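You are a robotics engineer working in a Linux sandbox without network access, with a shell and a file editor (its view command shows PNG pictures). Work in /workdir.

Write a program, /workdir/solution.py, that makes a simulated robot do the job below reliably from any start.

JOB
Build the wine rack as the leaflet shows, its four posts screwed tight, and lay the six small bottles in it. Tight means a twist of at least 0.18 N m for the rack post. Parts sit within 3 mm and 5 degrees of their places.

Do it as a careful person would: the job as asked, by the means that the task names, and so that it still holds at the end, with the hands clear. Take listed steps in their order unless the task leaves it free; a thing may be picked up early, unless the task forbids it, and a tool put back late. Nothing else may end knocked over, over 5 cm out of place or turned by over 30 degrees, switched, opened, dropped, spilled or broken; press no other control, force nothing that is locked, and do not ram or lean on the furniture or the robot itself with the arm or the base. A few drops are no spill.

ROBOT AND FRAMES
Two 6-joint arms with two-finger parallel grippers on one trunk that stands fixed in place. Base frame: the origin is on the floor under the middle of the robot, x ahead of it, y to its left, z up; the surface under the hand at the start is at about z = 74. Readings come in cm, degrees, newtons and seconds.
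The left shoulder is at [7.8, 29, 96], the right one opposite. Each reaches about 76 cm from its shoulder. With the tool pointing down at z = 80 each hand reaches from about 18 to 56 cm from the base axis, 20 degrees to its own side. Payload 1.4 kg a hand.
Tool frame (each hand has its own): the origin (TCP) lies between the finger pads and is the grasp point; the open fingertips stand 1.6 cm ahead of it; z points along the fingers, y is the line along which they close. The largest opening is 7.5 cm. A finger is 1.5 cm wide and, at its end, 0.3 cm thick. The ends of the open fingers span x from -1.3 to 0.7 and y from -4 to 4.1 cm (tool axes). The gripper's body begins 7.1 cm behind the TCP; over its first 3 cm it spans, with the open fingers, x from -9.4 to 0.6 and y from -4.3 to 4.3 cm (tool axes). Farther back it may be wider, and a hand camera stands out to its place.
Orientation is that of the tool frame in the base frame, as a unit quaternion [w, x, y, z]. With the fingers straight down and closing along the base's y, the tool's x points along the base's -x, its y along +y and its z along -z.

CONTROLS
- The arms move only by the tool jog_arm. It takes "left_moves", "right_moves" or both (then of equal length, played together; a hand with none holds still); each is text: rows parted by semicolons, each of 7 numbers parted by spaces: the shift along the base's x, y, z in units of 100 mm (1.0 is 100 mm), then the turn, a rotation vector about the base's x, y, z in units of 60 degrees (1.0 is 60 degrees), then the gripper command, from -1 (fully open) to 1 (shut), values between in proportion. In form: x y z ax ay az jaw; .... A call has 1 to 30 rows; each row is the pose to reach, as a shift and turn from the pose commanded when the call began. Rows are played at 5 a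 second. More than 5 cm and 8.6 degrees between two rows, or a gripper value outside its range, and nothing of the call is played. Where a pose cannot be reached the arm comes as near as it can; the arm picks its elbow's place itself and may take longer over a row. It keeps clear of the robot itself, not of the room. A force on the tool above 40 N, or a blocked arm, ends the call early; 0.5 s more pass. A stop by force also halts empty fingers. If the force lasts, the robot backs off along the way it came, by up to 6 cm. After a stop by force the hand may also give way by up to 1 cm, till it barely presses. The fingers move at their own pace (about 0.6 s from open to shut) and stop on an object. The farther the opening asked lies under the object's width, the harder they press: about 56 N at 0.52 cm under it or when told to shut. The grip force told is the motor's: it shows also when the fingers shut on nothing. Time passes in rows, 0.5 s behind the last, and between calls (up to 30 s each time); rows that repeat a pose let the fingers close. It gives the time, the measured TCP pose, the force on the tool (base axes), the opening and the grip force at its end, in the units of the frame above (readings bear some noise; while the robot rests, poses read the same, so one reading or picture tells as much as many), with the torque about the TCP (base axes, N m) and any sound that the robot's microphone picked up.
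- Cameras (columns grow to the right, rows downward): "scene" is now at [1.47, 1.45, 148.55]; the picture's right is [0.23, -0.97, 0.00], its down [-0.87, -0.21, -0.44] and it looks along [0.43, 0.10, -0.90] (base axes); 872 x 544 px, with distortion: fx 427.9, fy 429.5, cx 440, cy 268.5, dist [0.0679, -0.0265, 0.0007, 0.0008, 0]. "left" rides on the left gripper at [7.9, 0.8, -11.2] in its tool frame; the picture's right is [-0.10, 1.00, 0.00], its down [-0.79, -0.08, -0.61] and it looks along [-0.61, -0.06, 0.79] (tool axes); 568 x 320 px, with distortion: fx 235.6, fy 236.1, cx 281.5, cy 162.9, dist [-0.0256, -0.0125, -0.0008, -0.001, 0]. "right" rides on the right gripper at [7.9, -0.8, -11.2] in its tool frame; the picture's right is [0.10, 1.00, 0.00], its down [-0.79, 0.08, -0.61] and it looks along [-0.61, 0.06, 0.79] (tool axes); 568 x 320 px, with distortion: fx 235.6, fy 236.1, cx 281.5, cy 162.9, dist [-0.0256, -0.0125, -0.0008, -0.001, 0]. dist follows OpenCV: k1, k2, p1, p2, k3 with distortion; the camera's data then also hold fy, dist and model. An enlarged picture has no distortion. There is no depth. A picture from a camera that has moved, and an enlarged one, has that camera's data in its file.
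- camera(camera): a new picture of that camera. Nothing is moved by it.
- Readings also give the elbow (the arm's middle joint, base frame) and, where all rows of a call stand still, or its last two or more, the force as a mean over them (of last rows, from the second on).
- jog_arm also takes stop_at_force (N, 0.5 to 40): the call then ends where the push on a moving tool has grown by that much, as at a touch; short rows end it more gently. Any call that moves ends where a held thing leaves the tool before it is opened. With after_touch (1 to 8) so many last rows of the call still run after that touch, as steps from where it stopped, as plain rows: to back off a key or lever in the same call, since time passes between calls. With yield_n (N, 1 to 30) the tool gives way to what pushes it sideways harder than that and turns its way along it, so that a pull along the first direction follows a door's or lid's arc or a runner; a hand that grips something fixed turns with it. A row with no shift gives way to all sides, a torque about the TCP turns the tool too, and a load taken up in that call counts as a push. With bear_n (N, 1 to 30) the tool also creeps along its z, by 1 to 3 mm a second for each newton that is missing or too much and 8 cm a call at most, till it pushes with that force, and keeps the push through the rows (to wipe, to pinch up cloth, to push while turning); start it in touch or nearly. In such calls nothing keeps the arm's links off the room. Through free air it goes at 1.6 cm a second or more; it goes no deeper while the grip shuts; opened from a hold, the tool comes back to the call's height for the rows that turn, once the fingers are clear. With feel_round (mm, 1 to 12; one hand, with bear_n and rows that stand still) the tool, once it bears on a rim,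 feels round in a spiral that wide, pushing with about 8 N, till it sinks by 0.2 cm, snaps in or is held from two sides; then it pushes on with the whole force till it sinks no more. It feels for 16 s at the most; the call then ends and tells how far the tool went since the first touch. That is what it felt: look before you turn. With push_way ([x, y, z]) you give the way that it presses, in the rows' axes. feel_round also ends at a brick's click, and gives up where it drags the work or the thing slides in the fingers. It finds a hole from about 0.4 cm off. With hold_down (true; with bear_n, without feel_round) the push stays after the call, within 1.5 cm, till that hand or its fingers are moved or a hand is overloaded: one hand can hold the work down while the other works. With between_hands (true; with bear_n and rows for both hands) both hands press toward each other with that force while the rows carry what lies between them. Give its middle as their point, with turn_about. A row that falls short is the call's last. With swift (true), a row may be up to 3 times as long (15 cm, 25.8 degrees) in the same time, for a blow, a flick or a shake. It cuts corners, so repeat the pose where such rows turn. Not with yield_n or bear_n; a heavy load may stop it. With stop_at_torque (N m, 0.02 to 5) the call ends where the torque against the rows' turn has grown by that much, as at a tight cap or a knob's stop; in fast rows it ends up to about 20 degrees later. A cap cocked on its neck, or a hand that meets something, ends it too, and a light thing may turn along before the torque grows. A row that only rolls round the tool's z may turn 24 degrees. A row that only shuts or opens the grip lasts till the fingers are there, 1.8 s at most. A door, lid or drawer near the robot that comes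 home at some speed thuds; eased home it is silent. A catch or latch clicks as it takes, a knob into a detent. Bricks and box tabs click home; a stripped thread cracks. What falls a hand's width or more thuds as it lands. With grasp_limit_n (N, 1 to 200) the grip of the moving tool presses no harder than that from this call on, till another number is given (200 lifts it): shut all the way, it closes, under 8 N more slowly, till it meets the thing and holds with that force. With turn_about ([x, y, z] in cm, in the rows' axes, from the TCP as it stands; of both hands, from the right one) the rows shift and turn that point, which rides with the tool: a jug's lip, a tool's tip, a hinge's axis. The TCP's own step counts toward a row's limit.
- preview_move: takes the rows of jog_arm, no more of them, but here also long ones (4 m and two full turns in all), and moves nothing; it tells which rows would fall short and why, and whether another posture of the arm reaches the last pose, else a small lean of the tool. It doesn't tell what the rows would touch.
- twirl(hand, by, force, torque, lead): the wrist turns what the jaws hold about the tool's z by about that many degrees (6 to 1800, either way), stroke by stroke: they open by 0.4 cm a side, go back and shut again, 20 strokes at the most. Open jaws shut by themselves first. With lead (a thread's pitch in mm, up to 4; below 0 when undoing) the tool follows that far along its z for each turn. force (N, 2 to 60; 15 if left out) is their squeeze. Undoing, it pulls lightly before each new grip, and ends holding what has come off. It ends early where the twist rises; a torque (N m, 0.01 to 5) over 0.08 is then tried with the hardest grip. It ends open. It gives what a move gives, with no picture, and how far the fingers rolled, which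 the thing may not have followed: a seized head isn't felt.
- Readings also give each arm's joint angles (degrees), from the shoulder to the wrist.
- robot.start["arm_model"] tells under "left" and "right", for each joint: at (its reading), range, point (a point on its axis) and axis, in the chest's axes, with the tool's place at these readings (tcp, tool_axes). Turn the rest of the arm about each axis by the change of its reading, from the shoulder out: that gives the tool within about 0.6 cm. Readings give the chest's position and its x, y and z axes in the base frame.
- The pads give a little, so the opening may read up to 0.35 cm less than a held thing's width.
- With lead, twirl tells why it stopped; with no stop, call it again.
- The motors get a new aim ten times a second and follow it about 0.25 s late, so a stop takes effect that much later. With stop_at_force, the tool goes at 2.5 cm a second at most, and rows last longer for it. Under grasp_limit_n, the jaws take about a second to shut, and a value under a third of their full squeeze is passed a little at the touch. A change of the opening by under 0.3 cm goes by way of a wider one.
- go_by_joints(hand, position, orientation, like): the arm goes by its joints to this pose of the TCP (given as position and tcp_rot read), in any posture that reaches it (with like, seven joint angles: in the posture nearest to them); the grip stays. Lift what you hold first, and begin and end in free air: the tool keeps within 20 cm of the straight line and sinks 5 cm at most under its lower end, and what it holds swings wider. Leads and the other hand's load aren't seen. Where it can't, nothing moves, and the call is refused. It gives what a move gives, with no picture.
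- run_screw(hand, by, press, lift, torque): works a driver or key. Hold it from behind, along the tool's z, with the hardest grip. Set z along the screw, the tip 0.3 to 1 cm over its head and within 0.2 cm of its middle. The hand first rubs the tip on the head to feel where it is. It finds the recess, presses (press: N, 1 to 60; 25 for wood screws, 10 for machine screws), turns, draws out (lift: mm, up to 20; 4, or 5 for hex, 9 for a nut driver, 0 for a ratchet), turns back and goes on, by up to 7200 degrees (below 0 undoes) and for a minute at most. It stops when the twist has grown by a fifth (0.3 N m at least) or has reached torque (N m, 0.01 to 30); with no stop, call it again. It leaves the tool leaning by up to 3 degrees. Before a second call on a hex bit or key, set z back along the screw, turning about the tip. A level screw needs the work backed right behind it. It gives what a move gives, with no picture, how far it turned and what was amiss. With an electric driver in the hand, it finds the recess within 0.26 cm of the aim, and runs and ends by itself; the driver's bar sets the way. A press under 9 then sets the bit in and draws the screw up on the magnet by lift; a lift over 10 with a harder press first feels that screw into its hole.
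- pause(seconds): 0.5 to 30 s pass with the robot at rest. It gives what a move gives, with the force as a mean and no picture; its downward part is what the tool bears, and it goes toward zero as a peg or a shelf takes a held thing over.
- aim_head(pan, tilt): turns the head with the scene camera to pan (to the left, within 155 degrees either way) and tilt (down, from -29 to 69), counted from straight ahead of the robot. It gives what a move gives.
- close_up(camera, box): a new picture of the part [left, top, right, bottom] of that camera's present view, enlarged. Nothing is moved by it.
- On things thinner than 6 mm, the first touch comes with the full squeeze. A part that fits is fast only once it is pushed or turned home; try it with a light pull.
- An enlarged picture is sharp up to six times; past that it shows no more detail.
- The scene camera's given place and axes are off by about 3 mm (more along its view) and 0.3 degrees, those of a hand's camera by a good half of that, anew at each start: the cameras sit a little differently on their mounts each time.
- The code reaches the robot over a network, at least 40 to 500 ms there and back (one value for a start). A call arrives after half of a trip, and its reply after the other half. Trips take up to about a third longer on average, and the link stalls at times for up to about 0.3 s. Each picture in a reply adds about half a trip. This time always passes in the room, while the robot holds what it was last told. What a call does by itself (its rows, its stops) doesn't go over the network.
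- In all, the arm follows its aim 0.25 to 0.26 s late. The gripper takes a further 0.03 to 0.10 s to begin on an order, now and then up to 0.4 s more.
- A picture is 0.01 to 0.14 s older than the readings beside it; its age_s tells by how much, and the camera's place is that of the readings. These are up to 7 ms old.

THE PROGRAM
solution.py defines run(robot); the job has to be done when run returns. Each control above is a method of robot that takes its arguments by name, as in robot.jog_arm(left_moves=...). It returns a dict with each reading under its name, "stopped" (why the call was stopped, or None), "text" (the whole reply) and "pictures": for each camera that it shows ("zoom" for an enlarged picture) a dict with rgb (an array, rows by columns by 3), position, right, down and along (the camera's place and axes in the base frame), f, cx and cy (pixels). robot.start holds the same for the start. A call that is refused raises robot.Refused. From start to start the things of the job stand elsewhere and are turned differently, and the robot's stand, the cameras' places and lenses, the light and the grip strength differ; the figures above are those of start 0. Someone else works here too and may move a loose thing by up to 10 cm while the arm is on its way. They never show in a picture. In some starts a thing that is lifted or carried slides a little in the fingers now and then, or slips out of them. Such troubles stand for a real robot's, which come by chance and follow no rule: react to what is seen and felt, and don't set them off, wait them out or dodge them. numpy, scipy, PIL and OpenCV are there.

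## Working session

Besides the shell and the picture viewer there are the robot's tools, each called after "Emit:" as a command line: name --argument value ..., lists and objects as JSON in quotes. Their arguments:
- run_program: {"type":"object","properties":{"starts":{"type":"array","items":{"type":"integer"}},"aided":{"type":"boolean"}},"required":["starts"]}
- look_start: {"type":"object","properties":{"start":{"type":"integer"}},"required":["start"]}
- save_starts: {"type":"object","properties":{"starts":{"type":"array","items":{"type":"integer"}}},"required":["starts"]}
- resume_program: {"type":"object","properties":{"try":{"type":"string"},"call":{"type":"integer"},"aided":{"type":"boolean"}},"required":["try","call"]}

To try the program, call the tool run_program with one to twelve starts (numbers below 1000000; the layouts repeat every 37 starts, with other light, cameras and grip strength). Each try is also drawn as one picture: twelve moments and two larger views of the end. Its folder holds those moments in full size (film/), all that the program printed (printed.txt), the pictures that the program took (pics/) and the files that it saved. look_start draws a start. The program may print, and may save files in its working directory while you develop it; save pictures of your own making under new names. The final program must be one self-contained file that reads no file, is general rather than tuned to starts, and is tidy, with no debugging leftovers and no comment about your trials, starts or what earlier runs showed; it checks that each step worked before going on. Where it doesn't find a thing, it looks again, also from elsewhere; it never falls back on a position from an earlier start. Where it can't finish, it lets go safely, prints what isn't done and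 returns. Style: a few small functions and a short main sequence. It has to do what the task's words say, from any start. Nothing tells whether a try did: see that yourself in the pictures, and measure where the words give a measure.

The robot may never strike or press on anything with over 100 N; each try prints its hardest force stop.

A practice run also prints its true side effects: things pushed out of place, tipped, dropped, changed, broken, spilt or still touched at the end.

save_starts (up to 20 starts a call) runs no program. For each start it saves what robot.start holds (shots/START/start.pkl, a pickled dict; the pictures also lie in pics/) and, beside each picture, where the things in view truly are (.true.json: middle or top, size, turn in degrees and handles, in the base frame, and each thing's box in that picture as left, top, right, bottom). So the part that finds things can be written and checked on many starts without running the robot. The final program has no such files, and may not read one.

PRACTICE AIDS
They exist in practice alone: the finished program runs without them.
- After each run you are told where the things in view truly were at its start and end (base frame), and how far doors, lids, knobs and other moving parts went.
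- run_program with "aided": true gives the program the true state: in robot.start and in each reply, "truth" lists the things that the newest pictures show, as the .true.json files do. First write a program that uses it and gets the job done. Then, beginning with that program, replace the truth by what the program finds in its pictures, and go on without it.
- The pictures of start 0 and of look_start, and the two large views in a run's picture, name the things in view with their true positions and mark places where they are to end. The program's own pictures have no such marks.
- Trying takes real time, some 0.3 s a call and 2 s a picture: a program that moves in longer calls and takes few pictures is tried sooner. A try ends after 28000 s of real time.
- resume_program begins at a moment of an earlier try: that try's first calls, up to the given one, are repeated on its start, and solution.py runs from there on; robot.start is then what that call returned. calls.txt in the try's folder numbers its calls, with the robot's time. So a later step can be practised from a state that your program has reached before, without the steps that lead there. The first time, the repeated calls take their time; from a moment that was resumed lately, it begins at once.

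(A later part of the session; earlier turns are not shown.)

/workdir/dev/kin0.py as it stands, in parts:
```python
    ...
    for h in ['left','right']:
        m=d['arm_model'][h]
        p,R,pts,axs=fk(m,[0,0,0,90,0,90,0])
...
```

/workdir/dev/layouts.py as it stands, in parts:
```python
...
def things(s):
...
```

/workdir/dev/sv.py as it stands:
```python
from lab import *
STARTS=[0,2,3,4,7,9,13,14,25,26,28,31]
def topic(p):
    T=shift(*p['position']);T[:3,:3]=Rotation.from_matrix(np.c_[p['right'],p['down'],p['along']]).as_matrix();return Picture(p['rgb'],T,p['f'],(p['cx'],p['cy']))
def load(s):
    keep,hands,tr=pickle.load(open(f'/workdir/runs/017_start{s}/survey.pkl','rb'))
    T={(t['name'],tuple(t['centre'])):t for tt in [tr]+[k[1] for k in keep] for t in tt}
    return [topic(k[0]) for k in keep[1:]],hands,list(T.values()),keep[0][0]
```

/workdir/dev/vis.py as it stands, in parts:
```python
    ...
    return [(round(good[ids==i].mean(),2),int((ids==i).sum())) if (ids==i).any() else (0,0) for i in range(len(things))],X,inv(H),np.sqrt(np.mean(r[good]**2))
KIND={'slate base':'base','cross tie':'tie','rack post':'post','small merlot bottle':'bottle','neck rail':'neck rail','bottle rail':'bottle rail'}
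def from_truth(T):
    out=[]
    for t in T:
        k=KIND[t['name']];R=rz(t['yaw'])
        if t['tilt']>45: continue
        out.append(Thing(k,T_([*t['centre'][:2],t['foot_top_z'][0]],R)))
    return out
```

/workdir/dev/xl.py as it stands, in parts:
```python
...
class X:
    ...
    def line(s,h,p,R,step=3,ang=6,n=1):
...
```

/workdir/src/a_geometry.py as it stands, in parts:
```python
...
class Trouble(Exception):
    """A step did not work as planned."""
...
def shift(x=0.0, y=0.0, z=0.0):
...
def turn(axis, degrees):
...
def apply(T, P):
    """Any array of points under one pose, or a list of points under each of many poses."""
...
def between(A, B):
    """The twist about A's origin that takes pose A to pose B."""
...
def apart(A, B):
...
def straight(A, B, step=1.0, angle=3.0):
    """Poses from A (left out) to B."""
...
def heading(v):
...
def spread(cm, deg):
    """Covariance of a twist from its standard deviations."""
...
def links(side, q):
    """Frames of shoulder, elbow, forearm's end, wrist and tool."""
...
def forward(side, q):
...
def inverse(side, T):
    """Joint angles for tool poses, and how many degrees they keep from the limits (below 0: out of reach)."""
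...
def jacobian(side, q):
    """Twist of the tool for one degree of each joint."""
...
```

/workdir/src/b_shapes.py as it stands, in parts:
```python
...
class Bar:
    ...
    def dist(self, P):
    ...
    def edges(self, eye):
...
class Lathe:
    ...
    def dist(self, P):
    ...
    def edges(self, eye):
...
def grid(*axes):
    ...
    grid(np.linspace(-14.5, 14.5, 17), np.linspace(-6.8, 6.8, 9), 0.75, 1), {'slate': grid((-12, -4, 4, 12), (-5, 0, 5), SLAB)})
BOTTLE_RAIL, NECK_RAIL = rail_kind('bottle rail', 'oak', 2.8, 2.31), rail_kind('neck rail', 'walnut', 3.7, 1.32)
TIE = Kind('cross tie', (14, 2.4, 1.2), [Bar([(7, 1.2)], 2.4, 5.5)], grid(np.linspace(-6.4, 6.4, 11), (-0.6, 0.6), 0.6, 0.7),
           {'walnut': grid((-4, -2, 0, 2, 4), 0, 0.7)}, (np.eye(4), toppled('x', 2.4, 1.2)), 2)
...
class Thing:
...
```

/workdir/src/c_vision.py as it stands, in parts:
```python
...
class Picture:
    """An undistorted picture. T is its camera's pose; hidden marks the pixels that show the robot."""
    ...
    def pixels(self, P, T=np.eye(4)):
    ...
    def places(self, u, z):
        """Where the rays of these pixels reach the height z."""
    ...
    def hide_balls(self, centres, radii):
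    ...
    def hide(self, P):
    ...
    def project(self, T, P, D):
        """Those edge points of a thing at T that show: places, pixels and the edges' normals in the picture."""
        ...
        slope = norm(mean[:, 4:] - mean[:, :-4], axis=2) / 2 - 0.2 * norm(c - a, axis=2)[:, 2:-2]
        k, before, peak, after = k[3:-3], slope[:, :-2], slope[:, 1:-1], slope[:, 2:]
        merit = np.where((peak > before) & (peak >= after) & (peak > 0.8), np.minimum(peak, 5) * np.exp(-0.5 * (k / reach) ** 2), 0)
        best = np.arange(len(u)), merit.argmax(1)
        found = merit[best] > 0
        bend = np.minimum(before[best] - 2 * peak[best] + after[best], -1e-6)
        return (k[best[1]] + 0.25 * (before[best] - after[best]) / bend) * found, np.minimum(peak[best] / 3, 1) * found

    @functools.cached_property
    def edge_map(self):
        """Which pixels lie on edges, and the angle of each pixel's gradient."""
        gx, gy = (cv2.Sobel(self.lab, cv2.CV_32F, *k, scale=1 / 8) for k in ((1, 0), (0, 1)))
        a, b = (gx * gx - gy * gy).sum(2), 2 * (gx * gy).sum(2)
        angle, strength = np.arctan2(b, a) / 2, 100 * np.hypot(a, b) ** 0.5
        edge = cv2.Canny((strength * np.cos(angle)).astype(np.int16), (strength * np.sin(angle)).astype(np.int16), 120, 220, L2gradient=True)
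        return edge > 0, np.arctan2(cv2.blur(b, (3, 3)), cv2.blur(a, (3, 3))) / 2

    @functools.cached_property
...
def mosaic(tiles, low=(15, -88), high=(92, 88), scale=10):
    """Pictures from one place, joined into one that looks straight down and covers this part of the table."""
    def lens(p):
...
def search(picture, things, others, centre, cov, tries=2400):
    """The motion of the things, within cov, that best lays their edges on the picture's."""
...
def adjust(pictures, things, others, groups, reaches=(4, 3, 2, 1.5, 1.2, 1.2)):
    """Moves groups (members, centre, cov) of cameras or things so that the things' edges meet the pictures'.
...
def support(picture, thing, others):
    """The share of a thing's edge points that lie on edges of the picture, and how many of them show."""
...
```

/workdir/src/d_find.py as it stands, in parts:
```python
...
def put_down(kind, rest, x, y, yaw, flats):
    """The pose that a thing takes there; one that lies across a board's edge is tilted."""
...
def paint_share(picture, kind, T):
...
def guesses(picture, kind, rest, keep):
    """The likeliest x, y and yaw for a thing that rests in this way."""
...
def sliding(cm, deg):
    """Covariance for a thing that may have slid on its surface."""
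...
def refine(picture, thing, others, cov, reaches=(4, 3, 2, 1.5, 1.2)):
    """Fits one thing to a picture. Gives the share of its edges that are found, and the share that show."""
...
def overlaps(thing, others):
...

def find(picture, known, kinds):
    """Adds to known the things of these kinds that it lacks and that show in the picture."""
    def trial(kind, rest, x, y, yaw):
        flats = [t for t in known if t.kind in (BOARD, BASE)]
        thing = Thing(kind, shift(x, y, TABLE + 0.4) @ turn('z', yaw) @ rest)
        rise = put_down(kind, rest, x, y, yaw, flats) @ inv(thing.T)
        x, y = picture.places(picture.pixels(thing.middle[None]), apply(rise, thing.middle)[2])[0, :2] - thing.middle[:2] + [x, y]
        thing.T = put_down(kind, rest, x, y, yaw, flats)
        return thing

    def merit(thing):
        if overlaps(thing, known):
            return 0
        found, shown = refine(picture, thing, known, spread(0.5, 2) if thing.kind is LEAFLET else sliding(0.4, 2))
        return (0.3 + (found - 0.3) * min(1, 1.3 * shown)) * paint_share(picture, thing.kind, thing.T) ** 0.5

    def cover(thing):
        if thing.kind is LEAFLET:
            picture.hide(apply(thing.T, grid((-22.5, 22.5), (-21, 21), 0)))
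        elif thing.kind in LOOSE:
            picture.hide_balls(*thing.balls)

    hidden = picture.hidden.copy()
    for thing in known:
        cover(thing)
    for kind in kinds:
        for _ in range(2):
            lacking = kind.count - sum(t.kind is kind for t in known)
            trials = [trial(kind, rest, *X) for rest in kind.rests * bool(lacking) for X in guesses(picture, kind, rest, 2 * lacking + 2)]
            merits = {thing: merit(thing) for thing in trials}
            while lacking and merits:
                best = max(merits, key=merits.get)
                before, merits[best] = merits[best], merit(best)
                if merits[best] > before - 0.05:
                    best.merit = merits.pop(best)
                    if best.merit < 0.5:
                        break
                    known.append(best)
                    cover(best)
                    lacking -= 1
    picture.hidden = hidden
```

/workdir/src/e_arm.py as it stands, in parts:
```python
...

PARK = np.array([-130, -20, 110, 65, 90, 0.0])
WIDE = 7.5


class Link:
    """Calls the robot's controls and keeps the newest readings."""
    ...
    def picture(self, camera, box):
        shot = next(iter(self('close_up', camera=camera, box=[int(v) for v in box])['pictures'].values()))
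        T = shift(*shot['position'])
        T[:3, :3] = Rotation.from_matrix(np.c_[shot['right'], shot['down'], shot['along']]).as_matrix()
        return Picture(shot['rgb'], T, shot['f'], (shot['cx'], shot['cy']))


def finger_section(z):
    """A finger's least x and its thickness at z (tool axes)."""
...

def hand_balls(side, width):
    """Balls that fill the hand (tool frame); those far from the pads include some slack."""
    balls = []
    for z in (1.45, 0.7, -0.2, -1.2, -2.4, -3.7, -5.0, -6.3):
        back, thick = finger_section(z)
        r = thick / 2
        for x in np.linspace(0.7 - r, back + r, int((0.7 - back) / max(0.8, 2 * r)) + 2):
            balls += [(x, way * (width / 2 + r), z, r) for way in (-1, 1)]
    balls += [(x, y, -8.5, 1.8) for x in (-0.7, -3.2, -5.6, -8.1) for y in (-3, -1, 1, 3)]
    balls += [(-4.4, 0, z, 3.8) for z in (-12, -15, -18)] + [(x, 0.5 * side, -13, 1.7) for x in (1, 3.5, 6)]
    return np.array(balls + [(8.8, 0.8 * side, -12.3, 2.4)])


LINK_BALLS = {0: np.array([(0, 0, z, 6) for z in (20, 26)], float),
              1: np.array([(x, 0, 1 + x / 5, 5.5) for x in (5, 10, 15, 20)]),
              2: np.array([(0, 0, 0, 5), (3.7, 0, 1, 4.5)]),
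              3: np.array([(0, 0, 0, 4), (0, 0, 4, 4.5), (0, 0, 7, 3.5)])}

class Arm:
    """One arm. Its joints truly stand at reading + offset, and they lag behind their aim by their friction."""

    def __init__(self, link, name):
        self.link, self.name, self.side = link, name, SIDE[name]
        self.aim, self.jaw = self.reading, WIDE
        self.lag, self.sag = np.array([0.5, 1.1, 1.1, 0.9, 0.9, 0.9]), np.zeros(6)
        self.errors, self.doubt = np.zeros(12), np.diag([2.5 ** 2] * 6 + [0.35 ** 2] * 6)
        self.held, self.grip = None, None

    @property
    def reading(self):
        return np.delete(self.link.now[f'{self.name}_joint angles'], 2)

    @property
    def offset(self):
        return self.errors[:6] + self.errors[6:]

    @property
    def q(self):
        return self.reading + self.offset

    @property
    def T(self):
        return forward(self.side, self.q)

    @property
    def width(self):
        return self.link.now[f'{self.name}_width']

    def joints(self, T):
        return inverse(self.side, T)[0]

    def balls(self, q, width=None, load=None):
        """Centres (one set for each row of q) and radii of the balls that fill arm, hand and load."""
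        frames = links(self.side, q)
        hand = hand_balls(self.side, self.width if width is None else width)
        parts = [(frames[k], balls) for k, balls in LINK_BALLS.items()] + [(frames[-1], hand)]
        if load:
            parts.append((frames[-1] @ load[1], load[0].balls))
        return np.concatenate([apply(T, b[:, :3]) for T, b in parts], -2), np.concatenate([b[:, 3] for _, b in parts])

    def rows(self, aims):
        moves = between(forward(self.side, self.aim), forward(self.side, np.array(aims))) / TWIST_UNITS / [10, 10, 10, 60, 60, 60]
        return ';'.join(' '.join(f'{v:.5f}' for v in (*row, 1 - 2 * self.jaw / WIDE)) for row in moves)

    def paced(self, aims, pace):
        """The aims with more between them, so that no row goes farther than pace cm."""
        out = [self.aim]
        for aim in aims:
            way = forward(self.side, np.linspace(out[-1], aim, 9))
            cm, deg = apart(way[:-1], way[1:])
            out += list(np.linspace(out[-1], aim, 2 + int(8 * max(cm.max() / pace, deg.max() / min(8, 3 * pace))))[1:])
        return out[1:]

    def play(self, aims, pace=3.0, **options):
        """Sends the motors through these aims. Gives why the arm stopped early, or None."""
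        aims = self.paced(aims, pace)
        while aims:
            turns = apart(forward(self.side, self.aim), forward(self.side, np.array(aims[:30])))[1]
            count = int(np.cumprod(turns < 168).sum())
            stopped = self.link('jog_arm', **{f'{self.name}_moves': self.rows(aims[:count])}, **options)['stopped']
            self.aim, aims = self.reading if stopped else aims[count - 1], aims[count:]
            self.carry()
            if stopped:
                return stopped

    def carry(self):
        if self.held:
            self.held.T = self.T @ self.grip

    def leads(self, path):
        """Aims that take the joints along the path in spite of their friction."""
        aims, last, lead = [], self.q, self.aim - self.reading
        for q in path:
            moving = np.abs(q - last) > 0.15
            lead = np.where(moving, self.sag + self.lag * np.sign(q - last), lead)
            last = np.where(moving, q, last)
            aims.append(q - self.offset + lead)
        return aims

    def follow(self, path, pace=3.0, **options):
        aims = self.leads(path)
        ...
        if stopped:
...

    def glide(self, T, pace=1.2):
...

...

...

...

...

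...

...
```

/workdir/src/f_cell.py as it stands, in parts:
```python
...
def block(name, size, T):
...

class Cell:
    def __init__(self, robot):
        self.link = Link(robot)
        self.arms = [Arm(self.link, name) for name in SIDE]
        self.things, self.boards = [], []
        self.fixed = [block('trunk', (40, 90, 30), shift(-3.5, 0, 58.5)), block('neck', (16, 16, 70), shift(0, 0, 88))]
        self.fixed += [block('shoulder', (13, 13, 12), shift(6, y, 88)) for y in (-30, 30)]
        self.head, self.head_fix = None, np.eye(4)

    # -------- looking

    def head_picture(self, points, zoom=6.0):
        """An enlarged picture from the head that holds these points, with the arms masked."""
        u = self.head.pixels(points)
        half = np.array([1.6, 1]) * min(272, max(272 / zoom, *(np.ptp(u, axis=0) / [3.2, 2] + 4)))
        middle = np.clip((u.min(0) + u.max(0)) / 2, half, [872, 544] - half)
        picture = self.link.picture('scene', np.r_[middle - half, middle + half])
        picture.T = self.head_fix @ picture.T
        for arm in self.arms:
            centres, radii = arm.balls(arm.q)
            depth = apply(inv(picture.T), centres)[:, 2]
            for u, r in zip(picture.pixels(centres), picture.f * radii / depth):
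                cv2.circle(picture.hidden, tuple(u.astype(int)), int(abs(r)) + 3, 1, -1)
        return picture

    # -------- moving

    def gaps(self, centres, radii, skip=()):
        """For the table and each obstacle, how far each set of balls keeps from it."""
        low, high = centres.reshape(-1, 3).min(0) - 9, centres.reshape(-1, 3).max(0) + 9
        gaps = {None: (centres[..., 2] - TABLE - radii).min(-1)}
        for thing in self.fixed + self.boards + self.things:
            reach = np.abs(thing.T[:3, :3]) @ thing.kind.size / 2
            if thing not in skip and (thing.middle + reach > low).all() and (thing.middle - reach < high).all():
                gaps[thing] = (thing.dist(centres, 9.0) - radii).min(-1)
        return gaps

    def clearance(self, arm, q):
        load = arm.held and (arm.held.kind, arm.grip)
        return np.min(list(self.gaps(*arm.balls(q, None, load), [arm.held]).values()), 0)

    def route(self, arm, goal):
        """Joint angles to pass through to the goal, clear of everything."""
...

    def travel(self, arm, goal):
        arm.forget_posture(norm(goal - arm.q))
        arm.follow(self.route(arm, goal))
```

View /workdir/dev/t.png

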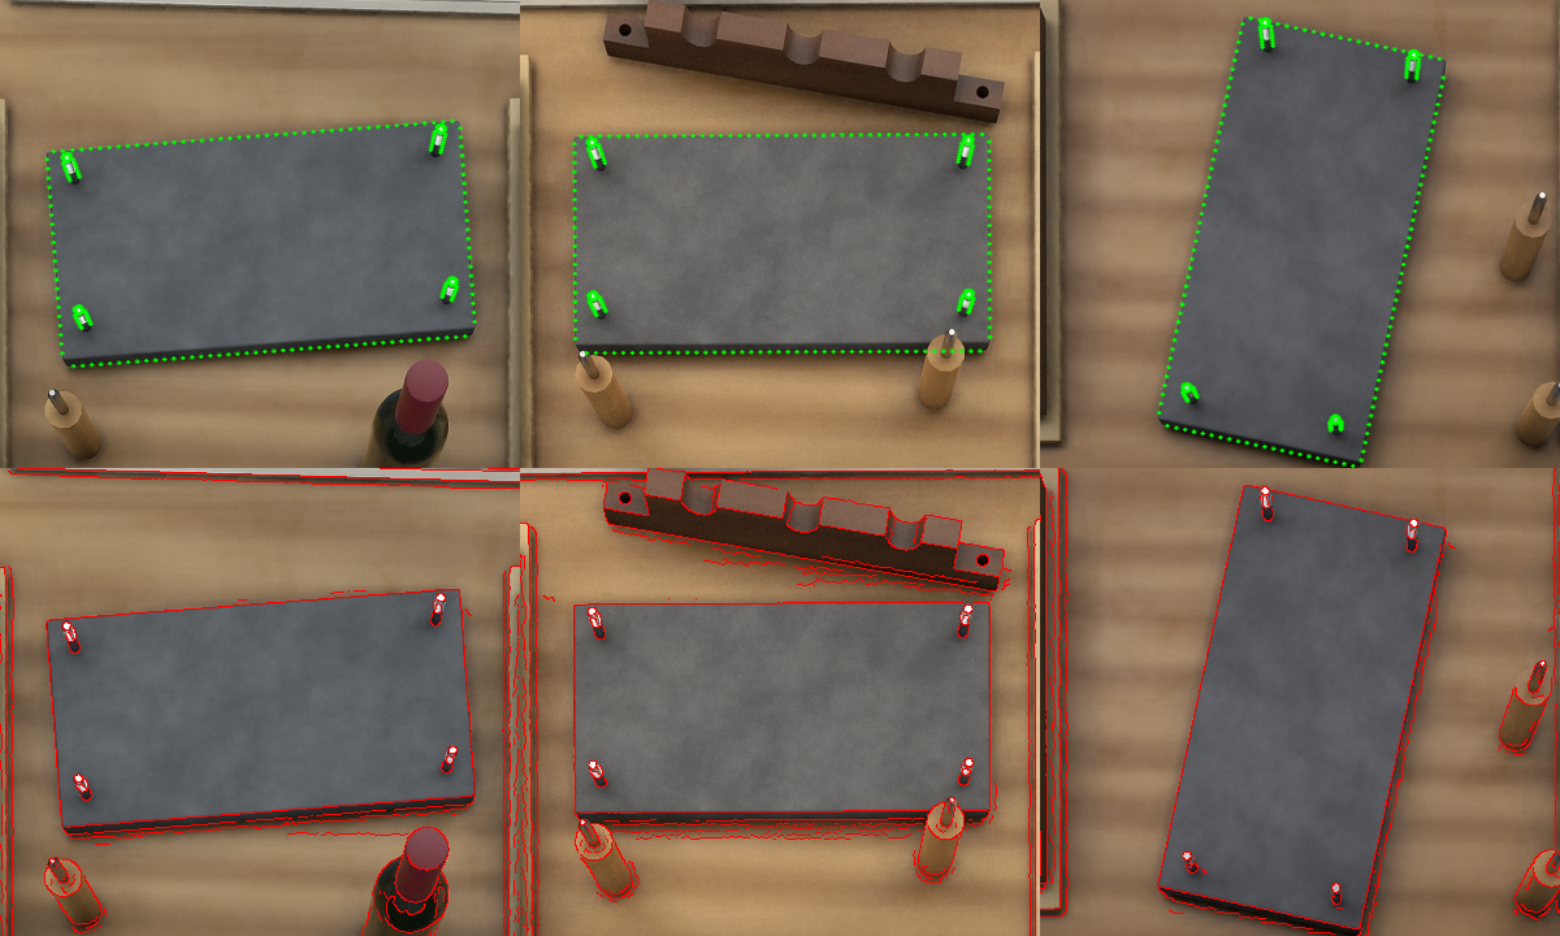

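```bash
cd /workdir; python - <<'E'
s=open('src/d_find.py').read()
i=s.index('def find(')
s=s[:i]+'''def find(picture, known, kinds):
    """Adds to known the things of these kinds that it lacks and that show in the picture."""
    def lower(thing):
        level_pose = thing.T @ inv(rests[thing])
        (x, y), yaw, u = level_pose[:2, 3], heading(level_pose[:3, 0]), picture.pixels(thing.middle[None])
        for _ in range(3 * (thing.kind is not LEAFLET)):
            thing.T = put_down(thing.kind, rests[thing], x, y, yaw, [t for t in known if t.kind in (BOARD, BASE) and t is not thing])
            x, y = picture.places(u, thing.middle[2])[0, :2] - thing.middle[:2] + [x, y]

    def merit(thing):
        if overlaps(thing, known):
            return 0
        found, shown = refine(picture, thing, known, spread(0.4, 2 if thing.kind is LEAFLET else [0.3, 0.3, 2]))
        return (0.3 + (found - 0.3) * min(1, 1.3 * shown)) * paint_share(picture, thing.kind, thing.T) ** 0.5

    def cover(thing):
        if thing.kind is LEAFLET:
            picture.hide(apply(thing.T, grid((-22.5, 22.5), (-21, 21), 0)))
        elif thing.kind in LOOSE:
            picture.hide_balls(*thing.balls)

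    hidden = picture.hidden.copy()
    for thing in known:
        cover(thing)
    for kind in [kind for kind in kinds for _ in range(2)]:
        lacking = kind.count - sum(t.kind is kind for t in known)
        rests = {Thing(kind, shift(x, y, TABLE + 0.4) @ turn('z', yaw) @ rest): rest
                 for rest in kind.rests * bool(lacking) for x, y, yaw in guesses(picture, kind, rest, 2 * lacking + 2)}
        for thing in rests:
            lower(thing)
        merits = {thing: merit(thing) for thing in rests}
        while lacking and merits and max(merits.values()) > (0.5 if kind in LOOSE else 0.4):
            best = max(merits, key=merits.get)
            before, merits[best] = merits[best], merit(best)
            if merits[best] >= before - 0.03:
                best.merit = merits.pop(best)
                lower(best)
                known.append(best)
                cover(best)
                lacking -= 1
    picture.hidden = hidden
'''
open('src/d_find.py','w').write(s)

s=open('src/e_arm.py').read()
s=s.replace("PARK = np.array([-130, -20, 110, 65, 90, 0.0])","PARK = np.array([-125, 8, 78, 80, 90, 0.0])")
i=s.index('class Arm:')
s=s[:i]+'''class Arm:
    """One arm. Its joints truly stand at reading + offset, and their friction makes them stop short of their aim."""

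    def __init__(self, link, name):
        self.link, self.name, self.side = link, name, SIDE[name]
        self.aim, self.jaw, self.way = self.reading, WIDE, np.ones(6)
        self.lag, self.sag = LAG.copy(), np.zeros(6)
        self.errors, self.doubt = np.zeros(15), np.diag([2.5 ** 2] * 6 + [POSTURE ** 2] * 6 + [0.4 ** 2] * 3)
        self.held, self.grip = None, None

    @property
    def reading(self):
        return np.delete(self.link.now[f'{self.name}_joint angles'], 2)

    @property
    def offset(self):
        return self.errors[:6] + self.errors[6:12]

    @property
    def q(self):
        return self.reading + self.offset

    @property
    def T(self):
        return shift(*self.errors[12:]) @ forward(self.side, self.q)

    @property
    def width(self):
        return self.link.now[f'{self.name}_width']

    @property
    def parked(self):
        return np.abs(self.q - PARK).max() < 8

    def reach(self, T):
        """Joint angles for tool poses, and their margin from the limits."""
        return inverse(self.side, shift(*-self.errors[12:]) @ T)

    def joints(self, T):
        q, margin = self.reach(T)
        if np.min(margin) < 0:
            raise Trouble(f'out of the {self.name} arm\\'s reach')
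        return q

    def balls(self, q, width=None, loaded=False):
        """Centres (one set for each row of q) and radii of the balls that fill arm, hand and load."""
        frames = links(self.side, q)
        hand = hand_balls(self.side, round(max(self.width, self.jaw) if width is None else width, 1))
        parts = [(frames[k], balls) for k, balls in LINK_BALLS.items()] + [(frames[-1], hand)]
        if loaded and self.held:
            parts.append((frames[-1] @ self.grip, self.held.kind.balls))
        return np.concatenate([apply(T, b[:, :3]) for T, b in parts], -2) + self.errors[12:], np.concatenate([b[:, 3] for _, b in parts])

    # -------- moving

    def rows(self, aims):
        moves = between(forward(self.side, self.aim), forward(self.side, np.array(aims))) / TWIST_UNITS / [10, 10, 10, 60, 60, 60]
        return ';'.join(' '.join(f'{v:.5f}' for v in (*row, 1 - 2 * self.jaw / WIDE)) for row in moves)

    def paced(self, aims, pace):
        """The aims with more between them, so that no row goes farther than pace cm."""
        out = [self.aim]
        for aim in np.clip(aims, LOWEST, HIGHEST):
            way = forward(self.side, np.linspace(out[-1], aim, 9))
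            cm, deg = apart(way[:-1], way[1:])
            out += list(np.linspace(out[-1], aim, 2 + int(8 * max(cm.max() / pace, deg.max() / min(8.2, 3 * pace))))[1:])
        return out[1:]

    def play(self, aims, pace=3.0, **options):
        """Sends the motors through these aims. Gives why the arm stopped early, or None."""
        aims = self.paced(aims, pace)
        while aims:
            turns = apart(forward(self.side, self.aim), forward(self.side, np.array(aims[:30])))[1]
            count = int(np.cumprod(turns < 168).sum())
            stopped = self.link('jog_arm', **{f'{self.name}_moves': self.rows(aims[:count])}, **options)['stopped']
            self.aim, aims = self.reading if stopped else aims[count - 1], aims[count:]
            self.carry()
            if stopped:
                return stopped

    def push(self, aims, pace=3.0, **options):
        stopped = self.play(aims, pace, **options)
        if stopped:
            raise Trouble(f'the {self.name} arm was stopped: {stopped}')

    def carry(self):
        if self.held:
            self.held.T = self.T @ self.grip

    def leads(self, path):
        """Aims that take the joints along the path in spite of their friction."""
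        aims, last, lead = [], self.q, self.aim - self.reading
        for q in path:
            moving = np.abs(q - last) > 0.1
            self.way = np.where(moving, np.sign(q - last), self.way)
            lead, last = np.where(moving, self.sag + self.lag * self.way, lead), np.where(moving, q, last)
            aims.append(q - self.offset + lead)
        return aims

    def follow(self, path, pace=3.0, free=True):
        """Takes the joints along a path. Where that ends in free air, what they lack tells of their friction and load."""
        moving = np.abs(np.array(path) - self.q).max(0) > 0.1
        aims = self.leads(path)
        self.push(aims + aims[-1:], pace)
        if free:
            error = np.clip(path[-1] - self.q, -1, 1) * moving
            self.sag = np.clip(self.sag + 0.5 * error, -3, 3)
            self.lag = np.clip(self.lag + 0.25 * error * self.way + 0.05 * (LAG - self.lag), 0.4 * LAG, 1.8 * LAG)

    def glide(self, T, pace=1.0, free=True):
        """Takes the tool along a straight line."""
        self.follow(self.joints(straight(self.T, T, pace, 2.5 * pace)), 1.5 * pace + 2, free)

    def settle(self, T, within=0.15, point=np.zeros(3), tries=4):
        """Corrects the tool's pose till this point of it is near enough to its place."""
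        for _ in range(tries):
            cm, deg = apart(self.T @ shift(*point), T @ shift(*point))
            if cm < within and deg < 5 * within:
                return
            self.glide(T)

    def wiggle(self, T, size, rows=24):
        """Aims at T while each joint swings across its friction by some degrees more."""
        aim = self.joints(T) - self.offset + self.sag
        swing = np.sin(2 * np.pi * np.arange(1, rows + 1)[:, None] / [4.3, 5.2, 6.1, 4.7, 3.9, 7.3] + RNG.uniform(0, 6.3, 6))
        self.push([*(aim + swing * (self.lag + size * np.array([1, 1, 1, 1.7, 1.7, 3]))), aim], 4.5)

    def relax(self):
        """Stops pressing."""
        self.push([self.reading + self.sag])

    def set_jaw(self, width, **options):
        self.jaw = float(np.clip(width, 0, WIDE))
        self.push([self.aim] * 3, **options)

    def resync(self):
        """Makes the motors' aim known again."""
        now = self.link.now
        self.link('go_by_joints', hand=self.name, position=now[f'{self.name}_position'], orientation=now[f'{self.name}_tcp_rot'],
                  like=now[f'{self.name}_joint angles'])
        self.aim, self.sag = np.delete(now[f'{self.name}_joint angles'], 2), np.zeros(6)

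    # -------- the joints' errors: a lasting part, one that changes with the posture, and a shift of the whole arm

    def forget_posture(self, degrees):
        keep = np.r_[np.ones(6), np.full(6, np.exp(-degrees / 40)), np.ones(3)]
        self.errors *= keep
        self.doubt = self.doubt * np.outer(keep, keep) + np.diag(1 - keep ** 2) * POSTURE ** 2

    def pose_doubt(self):
        H = np.c_[np.tile(jacobian(self.side, self.q), 2), np.eye(6, 3)]
        return H, H @ self.doubt @ H.T + spread(0.03, 0.05)

    def learn(self, T, cov):
        """Takes in that the tool was seen at T."""
        for _ in range(2):
            H, before = self.pose_doubt()
            gain = self.doubt @ H.T @ inv(before)
            self.errors += gain @ between(self.T, T)
        after = inv(inv(before) + inv(cov + spread(0.1, 0.2)))
        self.doubt -= gain @ (before - after) @ gain.T
        self.carry()

    def picture(self):
        """What the hand's camera sees, with the fingers masked."""
        picture = self.link.picture(self.name, (0, 0, *self.link.robot_size[self.name]))
        picture.T = self.T @ inv(forward(self.side, self.reading)) @ picture.T
        for way in (-1, 1):
            for ends in ((1.7, -2.5), (-2.5, -7.1)):
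                picture.hide(apply(self.T, np.array([
                    (x, way * (self.width / 2 + y), z) for z in ends for back, thick in [finger_section(z)] for x in (0.7, back) for y in (0, thick)])))
        picture.hide(apply(self.T, grid((0.8, -9.4), (-4.4, 4.4), (-6.9, -10.1))))
        return picture
'''
s=s.replace("self.link.robot_size[self.name]","HAND_VIEW")
s=s.replace("WIDE = 7.5\n","LAG = np.array([0.45, 1.2, 1.0, 1.0, 0.9, 0.9])\nPOSTURE, WIDE = 0.35, 7.5\nHEAD_VIEW, HAND_VIEW = np.array([872, 544]), (568, 320)\n")
s=s.replace("def hand_balls(side, width):","@functools.cache\ndef hand_balls(side, width):")
s=s.replace("balls += [(x, way * (width / 2 + r), z, r) for way in (-1, 1)]","balls += [(x, way * (width / 2 + r), z, 1.2 * r) for way in (-1, 1)]")
s=s.replace("(x, y, -8.5, 1.8)","(x, y, -8.7, 2.0)")
open('src/e_arm.py','w').write(s)

s=open('src/f_cell.py').read()
i=s.index('class Cell:');j=s.index('    # -------- moving')
s=s[:i]+'''class Cell:
    """things holds all that has been found; those of them that are built into the rack are also in rack."""

    def __init__(self, robot):
        self.link = Link(robot)
        self.arms = [Arm(self.link, name) for name in SIDE]
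        self.things, self.rack = [], []
        self.fixed = [block('trunk', (40, 90, 30), shift(-3.5, 0, 58.5)), block('neck', (16, 16, 70), shift(0, 0, 88))]
        self.fixed += [block('shoulder', (13, 13, 12), shift(6, y, 88)) for y in (-30, 30)]
        self.head, self.head_fix, self.lens = None, np.eye(4), robot.start['pictures']['scene']['dist']

    def all(self, *kinds):
        return [t for t in self.things if t.kind in kinds]

    def loose(self, kinds=LOOSE):
        return [t for t in self.all(*kinds) if t not in self.rack and all(t is not arm.held for arm in self.arms)]

    @property
    def base(self):
        return self.rack[0]

    # -------- looking

    def head_boxes(self, points):
        u = (self.head.pixels(points) - self.head.centre) / self.head.f
        r2 = (u ** 2).sum(1, keepdims=True).clip(0, 1.5)
        u = u * (1 + self.lens[0] * r2 + self.lens[1] * r2 ** 2) * self.head.f + self.head.centre
        return u.min(0), u.max(0)

    def head_picture(self, low, high):
        """An enlarged picture from the head that holds this box of its view, with the arms masked."""
        half = HEAD_VIEW * np.clip(((high - low) / HEAD_VIEW).max(), 0.22, 1) / 2
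        middle = np.clip((low + high) / 2, half, HEAD_VIEW - half)
        picture = self.link.picture('scene', np.r_[middle - half, middle + half])
        picture.T = self.head_fix @ picture.T
        picture.hide(grid((5, 16.5), (-45, 45), 88.5))
        for arm in self.arms:
            picture.hide_balls(*arm.balls(arm.q, arm.width))
        return picture

    def close_up(self, things, margin=12):
        low, high = self.head_boxes(np.vstack([t.balls[0] for t in things]))
        return self.head_picture(low - margin, high + margin)

    def overview(self):
        """The whole table from the head, with both arms out of the way."""
        for arm in self.arms:
            self.park(arm)
        low, high = np.clip(self.head_boxes(grid((18, 84), (-78, 78), TABLE)), 0, HEAD_VIEW)
        size = HEAD_VIEW * (high[0] - low[0] + 24) / 3 / HEAD_VIEW[0]
        corners = grid(np.linspace(low[0], high[0] - size[0], 3), (high[1] - size[1], high[1] - 2 * size[1] + 10))
        return mosaic([self.head_picture(corner, corner + size) for corner in corners])

    def look(self, arm, landmarks=None):
        """Takes a picture with the hand's camera and learns from the things in it where the hand truly is."""
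        picture, T = arm.picture(), arm.T
        mount, cov = inv(picture.T) @ T, arm.pose_doubt()[1]
        landmarks = [t for t in landmarks or self.things if t is not arm.held and t.dist(T[:3, 3], 40) < 40]
        for widen in (1.5, 9):
            picture.T = inv(search(picture, landmarks, self.things, T[:3, 3], cov * widen)) @ T @ inv(mount)
            after = adjust([picture], landmarks, self.things, [([picture], T[:3, 3], cov)])[1]
            found, counts = np.array([support(picture, t, self.things) for t in landmarks]).T
            if found @ counts > 0.5 * counts.sum() + 20:
                arm.learn(picture.T @ mount, after)
                return picture, True
        picture.T = T @ inv(mount)
        return picture, False

    def track(self, picture, things, cov):
        """Fits things, as one body, to a picture. Gives the share of their edges that are found, and how many show."""
        centre, before = np.mean([t.middle for t in things], 0), [t.T for t in things]
        motion = search(picture, things, self.things, centre, cov)
        for thing in things:
            thing.T = motion @ thing.T
        adjust([picture], things, self.things, [(things, centre, cov)])
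        found, counts = np.array([support(picture, t, self.things) for t in things]).T
        share = found @ counts / max(counts.sum(), 1)
        if share < 0.5 or counts.sum() < 25:
            for thing, T in zip(things, before):
                thing.T = T
        return share, counts.sum()

'''+s[j:]
s=s.replace("self.fixed + self.boards + self.things","self.fixed + self.things")
s=s.replace('''        load = arm.held and (arm.held.kind, arm.grip)
        return np.min(list(self.gaps(*arm.balls(q, None, load), [arm.held]).values()), 0)''','''        return np.min(list(self.gaps(*arm.balls(q, loaded=True), [arm.held]).values()), 0)''')
i=s.index('    def travel')
s=s[:i]+'''    def travel(self, arm, goal):
        for other in self.arms:
            if other is not arm and np.abs(goal - PARK).max() > 1:
                self.park(other)
        path = self.route(arm, goal)
        arm.forget_posture(norm(goal - arm.q))
        arm.follow(path)
        if np.abs(goal - arm.q).max() > 2.5:
            arm.resync()
            arm.follow([goal])

    def park(self, arm):
        if not arm.parked:
            self.travel(arm, PARK)


# ---------------------------------------------------------------- taking stock

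ALL_KINDS = (BASE, LEAFLET, BOARD, *LOOSE)
LOOKOUTS = ((38, 16, 101, 0), (32, 42, 101, 70), (42, 30, 100, -85))
MORE_LOOKOUTS = ((48, 44, 100, 130), (36, 12, 101, -110), (44, 20, 100, 60), (24, 52, 101, -30))


def lacking(cell):
    return [kind for kind in ALL_KINDS if len(cell.all(kind)) < kind.count]


def look_from(cell, arm, lookouts):
    """Looks down on the table from above all things, and adds those that were hidden from the head."""
    for x, y, z, yaw in lookouts:
        cell.travel(arm, arm.joints(shift(x, y * arm.side, z) @ turn('z', yaw * arm.side) @ turn('y', 180)))
        picture, placed = cell.look(arm)
        if placed:
            find(picture, cell.things, lacking(cell))


def get_ready(cell):
    """Clears the head's view, finds everything, and learns how the cameras and the joints err."""
    for arm in cell.arms:
        arm.resync()
        arm.push([arm.aim + [0, -12, 0, -8, 0, 0], np.r_[PARK[0], -12, 100, 70, PARK[4:]], PARK], 4)
    cell.link('aim_head', pan=0, tilt=60)
    cell.head = cell.link.picture('scene', (0, 0, *HEAD_VIEW))
    view = cell.overview()
    find(view, cell.things, ALL_KINDS)
    parts, given = cell.all(BASE, *LOOSE), view.T
    adjust([view], parts, cell.things, [([view], view.eye, spread([0.02, 0.02, 0.4], [0.3, 0.3, 0.01]))]
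           + [([t], t.middle, sliding(1, 2)) for t in parts], (3, 2, 1.5, 1.2))
    for thing in cell.all(BOARD, LEAFLET):
        refine(view, thing, cell.things, sliding(0.5, 1))
    cell.head_fix = view.T @ inv(given)
    cell.head.T = cell.head_fix @ cell.head.T
    for arm in cell.arms:
        look_from(cell, arm, LOOKOUTS)
        if lacking(cell):
            look_from(cell, arm, MORE_LOOKOUTS)
    if not cell.all(BASE):
        raise Trouble('the base was not found')
    cell.rack = cell.all(BASE)
'''
open('src/f_cell.py','w').write(s)
E
cd dev; cat > lab.py <<'E'
"""development support: the library plus logging, picture dumps and snapshots (none of it goes into the final program)"""
import os
for _k in ('OMP_NUM_THREADS','OPENBLAS_NUM_THREADS'): os.environ[_k]='1'
import glob,pickle,time,copy,traceback,sys
for _f in sorted(glob.glob('/workdir/src/[a-z]_*.py')): exec(compile(open(_f).read(),_f,'exec'))
cv2.setNumThreads(0)
np.set_printoptions(precision=2,suppress=True,linewidth=200)
KINDS={'slate base':BASE,'cross tie':TIE,'rack post':POST,'small merlot bottle':BOTTLE,'neck rail':NECK_RAIL,'bottle rail':BOTTLE_RAIL}
ALLKINDS={k.name:k for k in ALL_KINDS}
CELL=[];_log=[]
def log(*a):
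    if not _log: _log.append(open('log.txt','w',buffering=1))
    print(f"{CELL[0].link.now['t']:7.1f}" if CELL else '',*a,file=_log[0])
def from_truth(truth):
    return [Thing(KINDS[t['name']],shift(*t['centre'][:2],t['foot_top_z'][0])@turn('z',t['yaw'])) for t in truth if t['tilt']<45]
def overlay(pic,things,k=1.5):
    im=cv2.resize(pic.rgb[...,::-1],None,fx=k,fy=k,interpolation=cv2.INTER_CUBIC)
    for c in cv2.findContours(pic.hidden,cv2.RETR_LIST,cv2.CHAIN_APPROX_NONE)[0]: cv2.polylines(im,[(c*k).astype(np.int32)],True,(255,128,0),1)
    for t in things:
        for p in (pic.project(t.T,*t.edges(pic.eye,things))[1]+.5)*k-.5: cv2.circle(im,tuple(np.round(p*8).astype(int)),7,(0,255,0),-1,cv2.LINE_AA,3)
    return im
def pack(things): return [(t.kind.name,t.T) for t in things]
def unpack(L): return [Thing(ALLKINDS[k],T) for k,T in L]
_n=[0]
def dump(pic,things,tag):
    """stores the picture and the model for later drawing (show.py)"""
    _n[0]+=1;os.makedirs('d',exist_ok=True)
    pickle.dump((cv2.imencode('.jpg',pic.rgb,[1,95])[1],pic.T,pic.f,pic.centre,np.packbits(pic.hidden),pack(things)),open(f'd/{_n[0]:03d}_{tag}.pkl','wb'));return _n[0]
def undump(f):
    j,T,fo,c,h,L=pickle.load(open(f,'rb'));p=Picture(cv2.imdecode(j,1),T,fo,c);p.hidden=np.unpackbits(h)[:p.hidden.size].reshape(p.hidden.shape);return p,unpack(L)
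def tw(A,B): return between(A,B)/TWIST_UNITS
def nm(t): return f'{t.kind.name}({t.middle[0]:.0f},{t.middle[1]:.0f},{t.middle[2]:.1f})' if t else 'table'
def snapshot(c):
    ix=lambda t:c.things.index(t) if t in c.things else None
    return copy.deepcopy(dict(things=pack(c.things),rack=[ix(t) for t in c.rack],head_fix=c.head_fix,head=c.head and (c.head.T,c.head.f,c.head.centre),lens=c.lens,
        arms=[{**{k:v for k,v in a.__dict__.items() if k not in('link','held')},'held':ix(a.held)} for a in c.arms]))
def revive(robot,s):
    class R: start={**robot.start,'pictures':{'scene':{'dist':s['lens']}}}
    c=Cell(R);c.link.robot=robot;c.things=unpack(s['things']);c.rack=[c.things[i] for i in s['rack']];c.head_fix=s['head_fix'];c.head=Picture(np.zeros((544,872,3),np.uint8),*s['head'])
    for a,d in zip(c.arms,s['arms']): a.__dict__.update(copy.deepcopy(d));a.held=None if d['held'] is None else c.things[d['held']]
    return c
def states(folder):
    out=[];f=open(f'/workdir/runs/{folder}/states.pkl','rb')
    try:
        while 1: out.append(pickle.load(f))
    except Exception: return out
def restore(robot,folder):
    t,s,now=min(states(folder),key=lambda e:abs(e[0]-robot.start['t']));print('restored',t,robot.start['t']);return revive(robot,s)
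def offline(folder,t=1e9):
    t,s,now=min(states(folder),key=lambda e:abs(e[0]-t))
    class R: start=now
    return revive(R,s)
def keep():
    c=CELL[0];pickle.dump((c.link.now['t'],snapshot(c),{k:v for k,v in c.link.now.items() if k not in('pictures','arm_model','text')}),open('states.pkl','ab'))
_call=Link.__call__;NCALL=[0]
def _logged(self,control,**kw):
    keep();NCALL[0]+=1
    r=_call(self,control,**kw)
    odd=[l for l in r['text'].split('\n') if l and not l.startswith(('t:','left_','right_','chest','head','truth')) and 'joints allow' not in l]
    if odd and control not in('close_up','camera'): log('   >>',NCALL[0],control,odd)
    return r
Link.__call__=_logged
_init=Cell.__init__
def _made(self,robot): _init(self,robot);CELL[:]=[self]
Cell.__init__=_made
def wrap(owner,name):
    def deco(f):
        old=owner[name] if isinstance(owner,dict) else getattr(owner,name)
        new=lambda *a,**k:f(old,*a,**k)
        owner.__setitem__(name,new) if isinstance(owner,dict) else setattr(owner,name,new)
    return deco
G=globals()
@wrap(Cell,'look')
def _(old,c,arm,*a,**k):
    T=arm.T;p,ok=old(c,arm,*a,**k);s=np.array([support(p,t,c.things) for t in c.things if t is not arm.held and norm(t.middle-T[:3,3])<45]).reshape(-1,2)
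    log(' look',arm.name[0],dump(p,c.things,'look'),'ok' if ok else 'FAILED','moved',tw(T,arm.T),'off',arm.offset,arm.errors[12:],f'sup {s[:,0]@s[:,1]/max(1,s[:,1].sum()):.2f} {s[:,1].sum():.0f}');return p,ok
@wrap(Cell,'track')
def _(old,c,p,things,*a,**k):
    T=things[0].T;r=old(c,p,things,*a,**k);log('  track',dump(p,c.things,'track'),nm(things[0]),len(things),tw(T,things[0].T),f'{r[0]:.2f} {r[1]:.0f}');return r
@wrap(G,'find')
def _(old,p,known,kinds):
    n=len(known);t=time.process_time();old(p,known,kinds)
    if kinds: log(' find',dump(p,known,'find'),f'{time.process_time()-t:.1f}s',[f'{nm(t)} {t.merit:.2f}' for t in known[n:]],'lacking',[k.name for k in ALL_KINDS if sum(t.kind is k for t in known)<k.count])
@wrap(Arm,'follow')
def _(old,arm,path,*a,**k):
    old(arm,path,*a,**k);T=shift(*arm.errors[12:])@forward(arm.side,path[-1]);log('   move',arm.name[0],len(path),arm.T[:3,3],'err',tw(T,arm.T),'dq',arm.q-path[-1],'sag',arm.sag,'lag',arm.lag)
@wrap(Arm,'resync')
def _(old,arm): log('   resync',arm.name,arm.aim-arm.reading);old(arm)
if os.path.exists('/workdir/dev/hooks.py'): exec(compile(open('/workdir/dev/hooks.py').read(),'hooks','exec'))
E
cat > show.py <<'E'
"""show.py run n n ... : overlays of dumped pictures into t.png"""
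import sys,os;os.chdir('/workdir/dev')
from lab import *
ims=[];run=None
for a in sys.argv[1:]:
    if not a.isdigit(): run=glob.glob('/workdir/runs/'+a.replace(':','_start'))[0];continue
    p,th=undump(glob.glob(f'{run}/d/{int(a):03d}_*')[0]);w=int(os.environ.get('W',780));im=overlay(p,th if not os.environ.get('RAW') else [],w/p.size[0])
    cv2.putText(im,f'{run[14:]} {a}',(6,18),0,.55,(0,255,255),2);ims.append(im)
n=max(1,1600//w);h=max(i.shape[0] for i in ims);ims=[cv2.copyMakeBorder(i,0,h-i.shape[0],0,w-i.shape[1],0) for i in ims]
n=min(n,len(ims));ims+=[0*ims[0]]*(-len(ims)%n)
cv2.imwrite('t.png',np.vstack([np.hstack(ims[i:i+n]) for i in range(0,len(ims),n)]))
E
python t2.py 0 31 7 13 26 9| sed 's/ 0\./ ./g;s/small merlot //g'
cat > ../solution.py <<'E'
import sys;sys.path.insert(0,'/workdir/dev')
import lab
from lab import *
def run(robot):
    c=Cell(robot);t0=time.time()
    try: get_ready(c)
    except Exception: print(traceback.format_exc())
    keep();print([k.name for k in lacking(c)],round(time.time()-t0),round(time.process_time()))
E
python - <<'E'
from lab import *
for x,y,z,yaw in LOOKOUTS+MORE_LOOKOUTS: print(*inverse(1,shift(x,y,z)@turn('z',yaw)@turn('y',180)))
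print(forward(1,PARK)[:3,3],forward(1,np.r_[PARK[0],-12,100,70,90,0])[:3,3])
E
```

```text
0 6.4s 19 .93 [leafl 70 0 .71] [board 36 35 .61] [board 36 -30 .48] .88 .86 .84 .81 .81 .96 .96 .99 .97 .99 .96 [post 27 -41 .99] .98 .98 .80 MISS [('bottle', [20.8, 56.7, 83.2])]
31 5.7s 20 .90 [leafl 74 3 .65] [board 36 -29 .50] [board 39 35 .46] .93 .87 .85 .82 .74 .81 .98 .97 .95 .95 .97 .90 .99 .97 [post 32 -9 .83] .64 MISS []
7 7.1s 18 .97 [leafl 74 -1 .69] [board 39 -35 .46] .87 .83 .79 .83 .71 .98 .95 .97 .97 .97 .97 [post 61 -35 .99] .96 .89 .79 MISS [('bottle', [27.6, -52.4, 83.2])]
13 5.9s 20 .93 [leafl 82 1 .60] [board 41 29 .47] [board 45 -35 .43] .89 .87 .90 .87 .90 .85 .97 .95 .98 .97 .99 .97 [post 49 -41 .99] .97 .94 .70 MISS []
26 5.8s 18 .94 [leafl 67 -2 .73] [board 35 30 .65] [board 35 -34 .54] .95 .87 .86 .77 .72 .65 .96 .93 .97 .96 1.00 .97 .87 .77 MISS [('rack post', [50.2, 48.7, 75.3])]
9 6.3s 19 .79 [leafl 72 3 .67] [board 39 35 .45] [board 39 -29 .41] .94 .89 .91 .86 .79 .96 .95 .96 .94 .97 .69 .96 .97 .84 [post 36 -13 .90] MISS [('bottle', [28.2, 60.0, 76.4])]
[21.04 28.11 62.49 89.4  90.   21.04] -1.4013151909348096
[-30.4   10.59  86.16  83.25  90.    39.6 ] 4.747492551832394
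[  6.87  21.47  74.41  84.13  90.   -78.13] 3.873653544077399
[-23.91  39.6   46.42  93.98  90.   106.09] -5.982496220597582
[ 37.84  20.46  73.5   86.04  90.   -72.16] 1.957674441998293
[ 8.75 32.3  58.37 89.33 90.   68.75] -1.3325139106427883
[-42.23   5.18  92.35  82.47  90.   -72.23] 5.529841765298329
[-11.92  55.59 105.46] [ -8.75  51.06 104.75]
```

```bash
cd /workdir/dev; cat > t3.py <<'E'
from sv import *
ims=[]
for s,cx,cy in ((13,45,-34.5),(13,45,29.5),(9,40,-29.5),(31,40,34.5)):
    tiles,hands,tr,full=load(s);known=from_truth(tr);T0=tiles[0].T
    adjust(tiles,known,known,[(tiles,T0[:3,3],spread(.4,.4))],(10,8,5,3,2,1.5))
    row=[]
    for sx in (1,-1):
        for sy in (1,-1):
            m=mosaic(tiles,(15,-60),(66,60),10) if 0 else None
            P=np.array([cx+sx*17,cy+sy*13,74.8]);t=max(tiles,key=lambda t:np.minimum(t.pixels(P),t.size-t.pixels(P)).min())
            g=grid(np.linspace(2,-2,240),np.linspace(2,-2,240),0)+P;u=t.pixels(g).reshape(240,240,2).astype(np.float32)
            im=cv2.remap(t.rgb[...,::-1].copy(),u[...,0],u[...,1],cv2.INTER_CUBIC);im[120,::6]=im[::6,120]=(0,0,255);im[::30,0:6]=255;im[0:6,::30]=255;row.append(im)
    ims.append(np.hstack(row))
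cv2.imwrite('t.png',np.vstack(ims))
E
python t3.py
```

```text
(no output)
```

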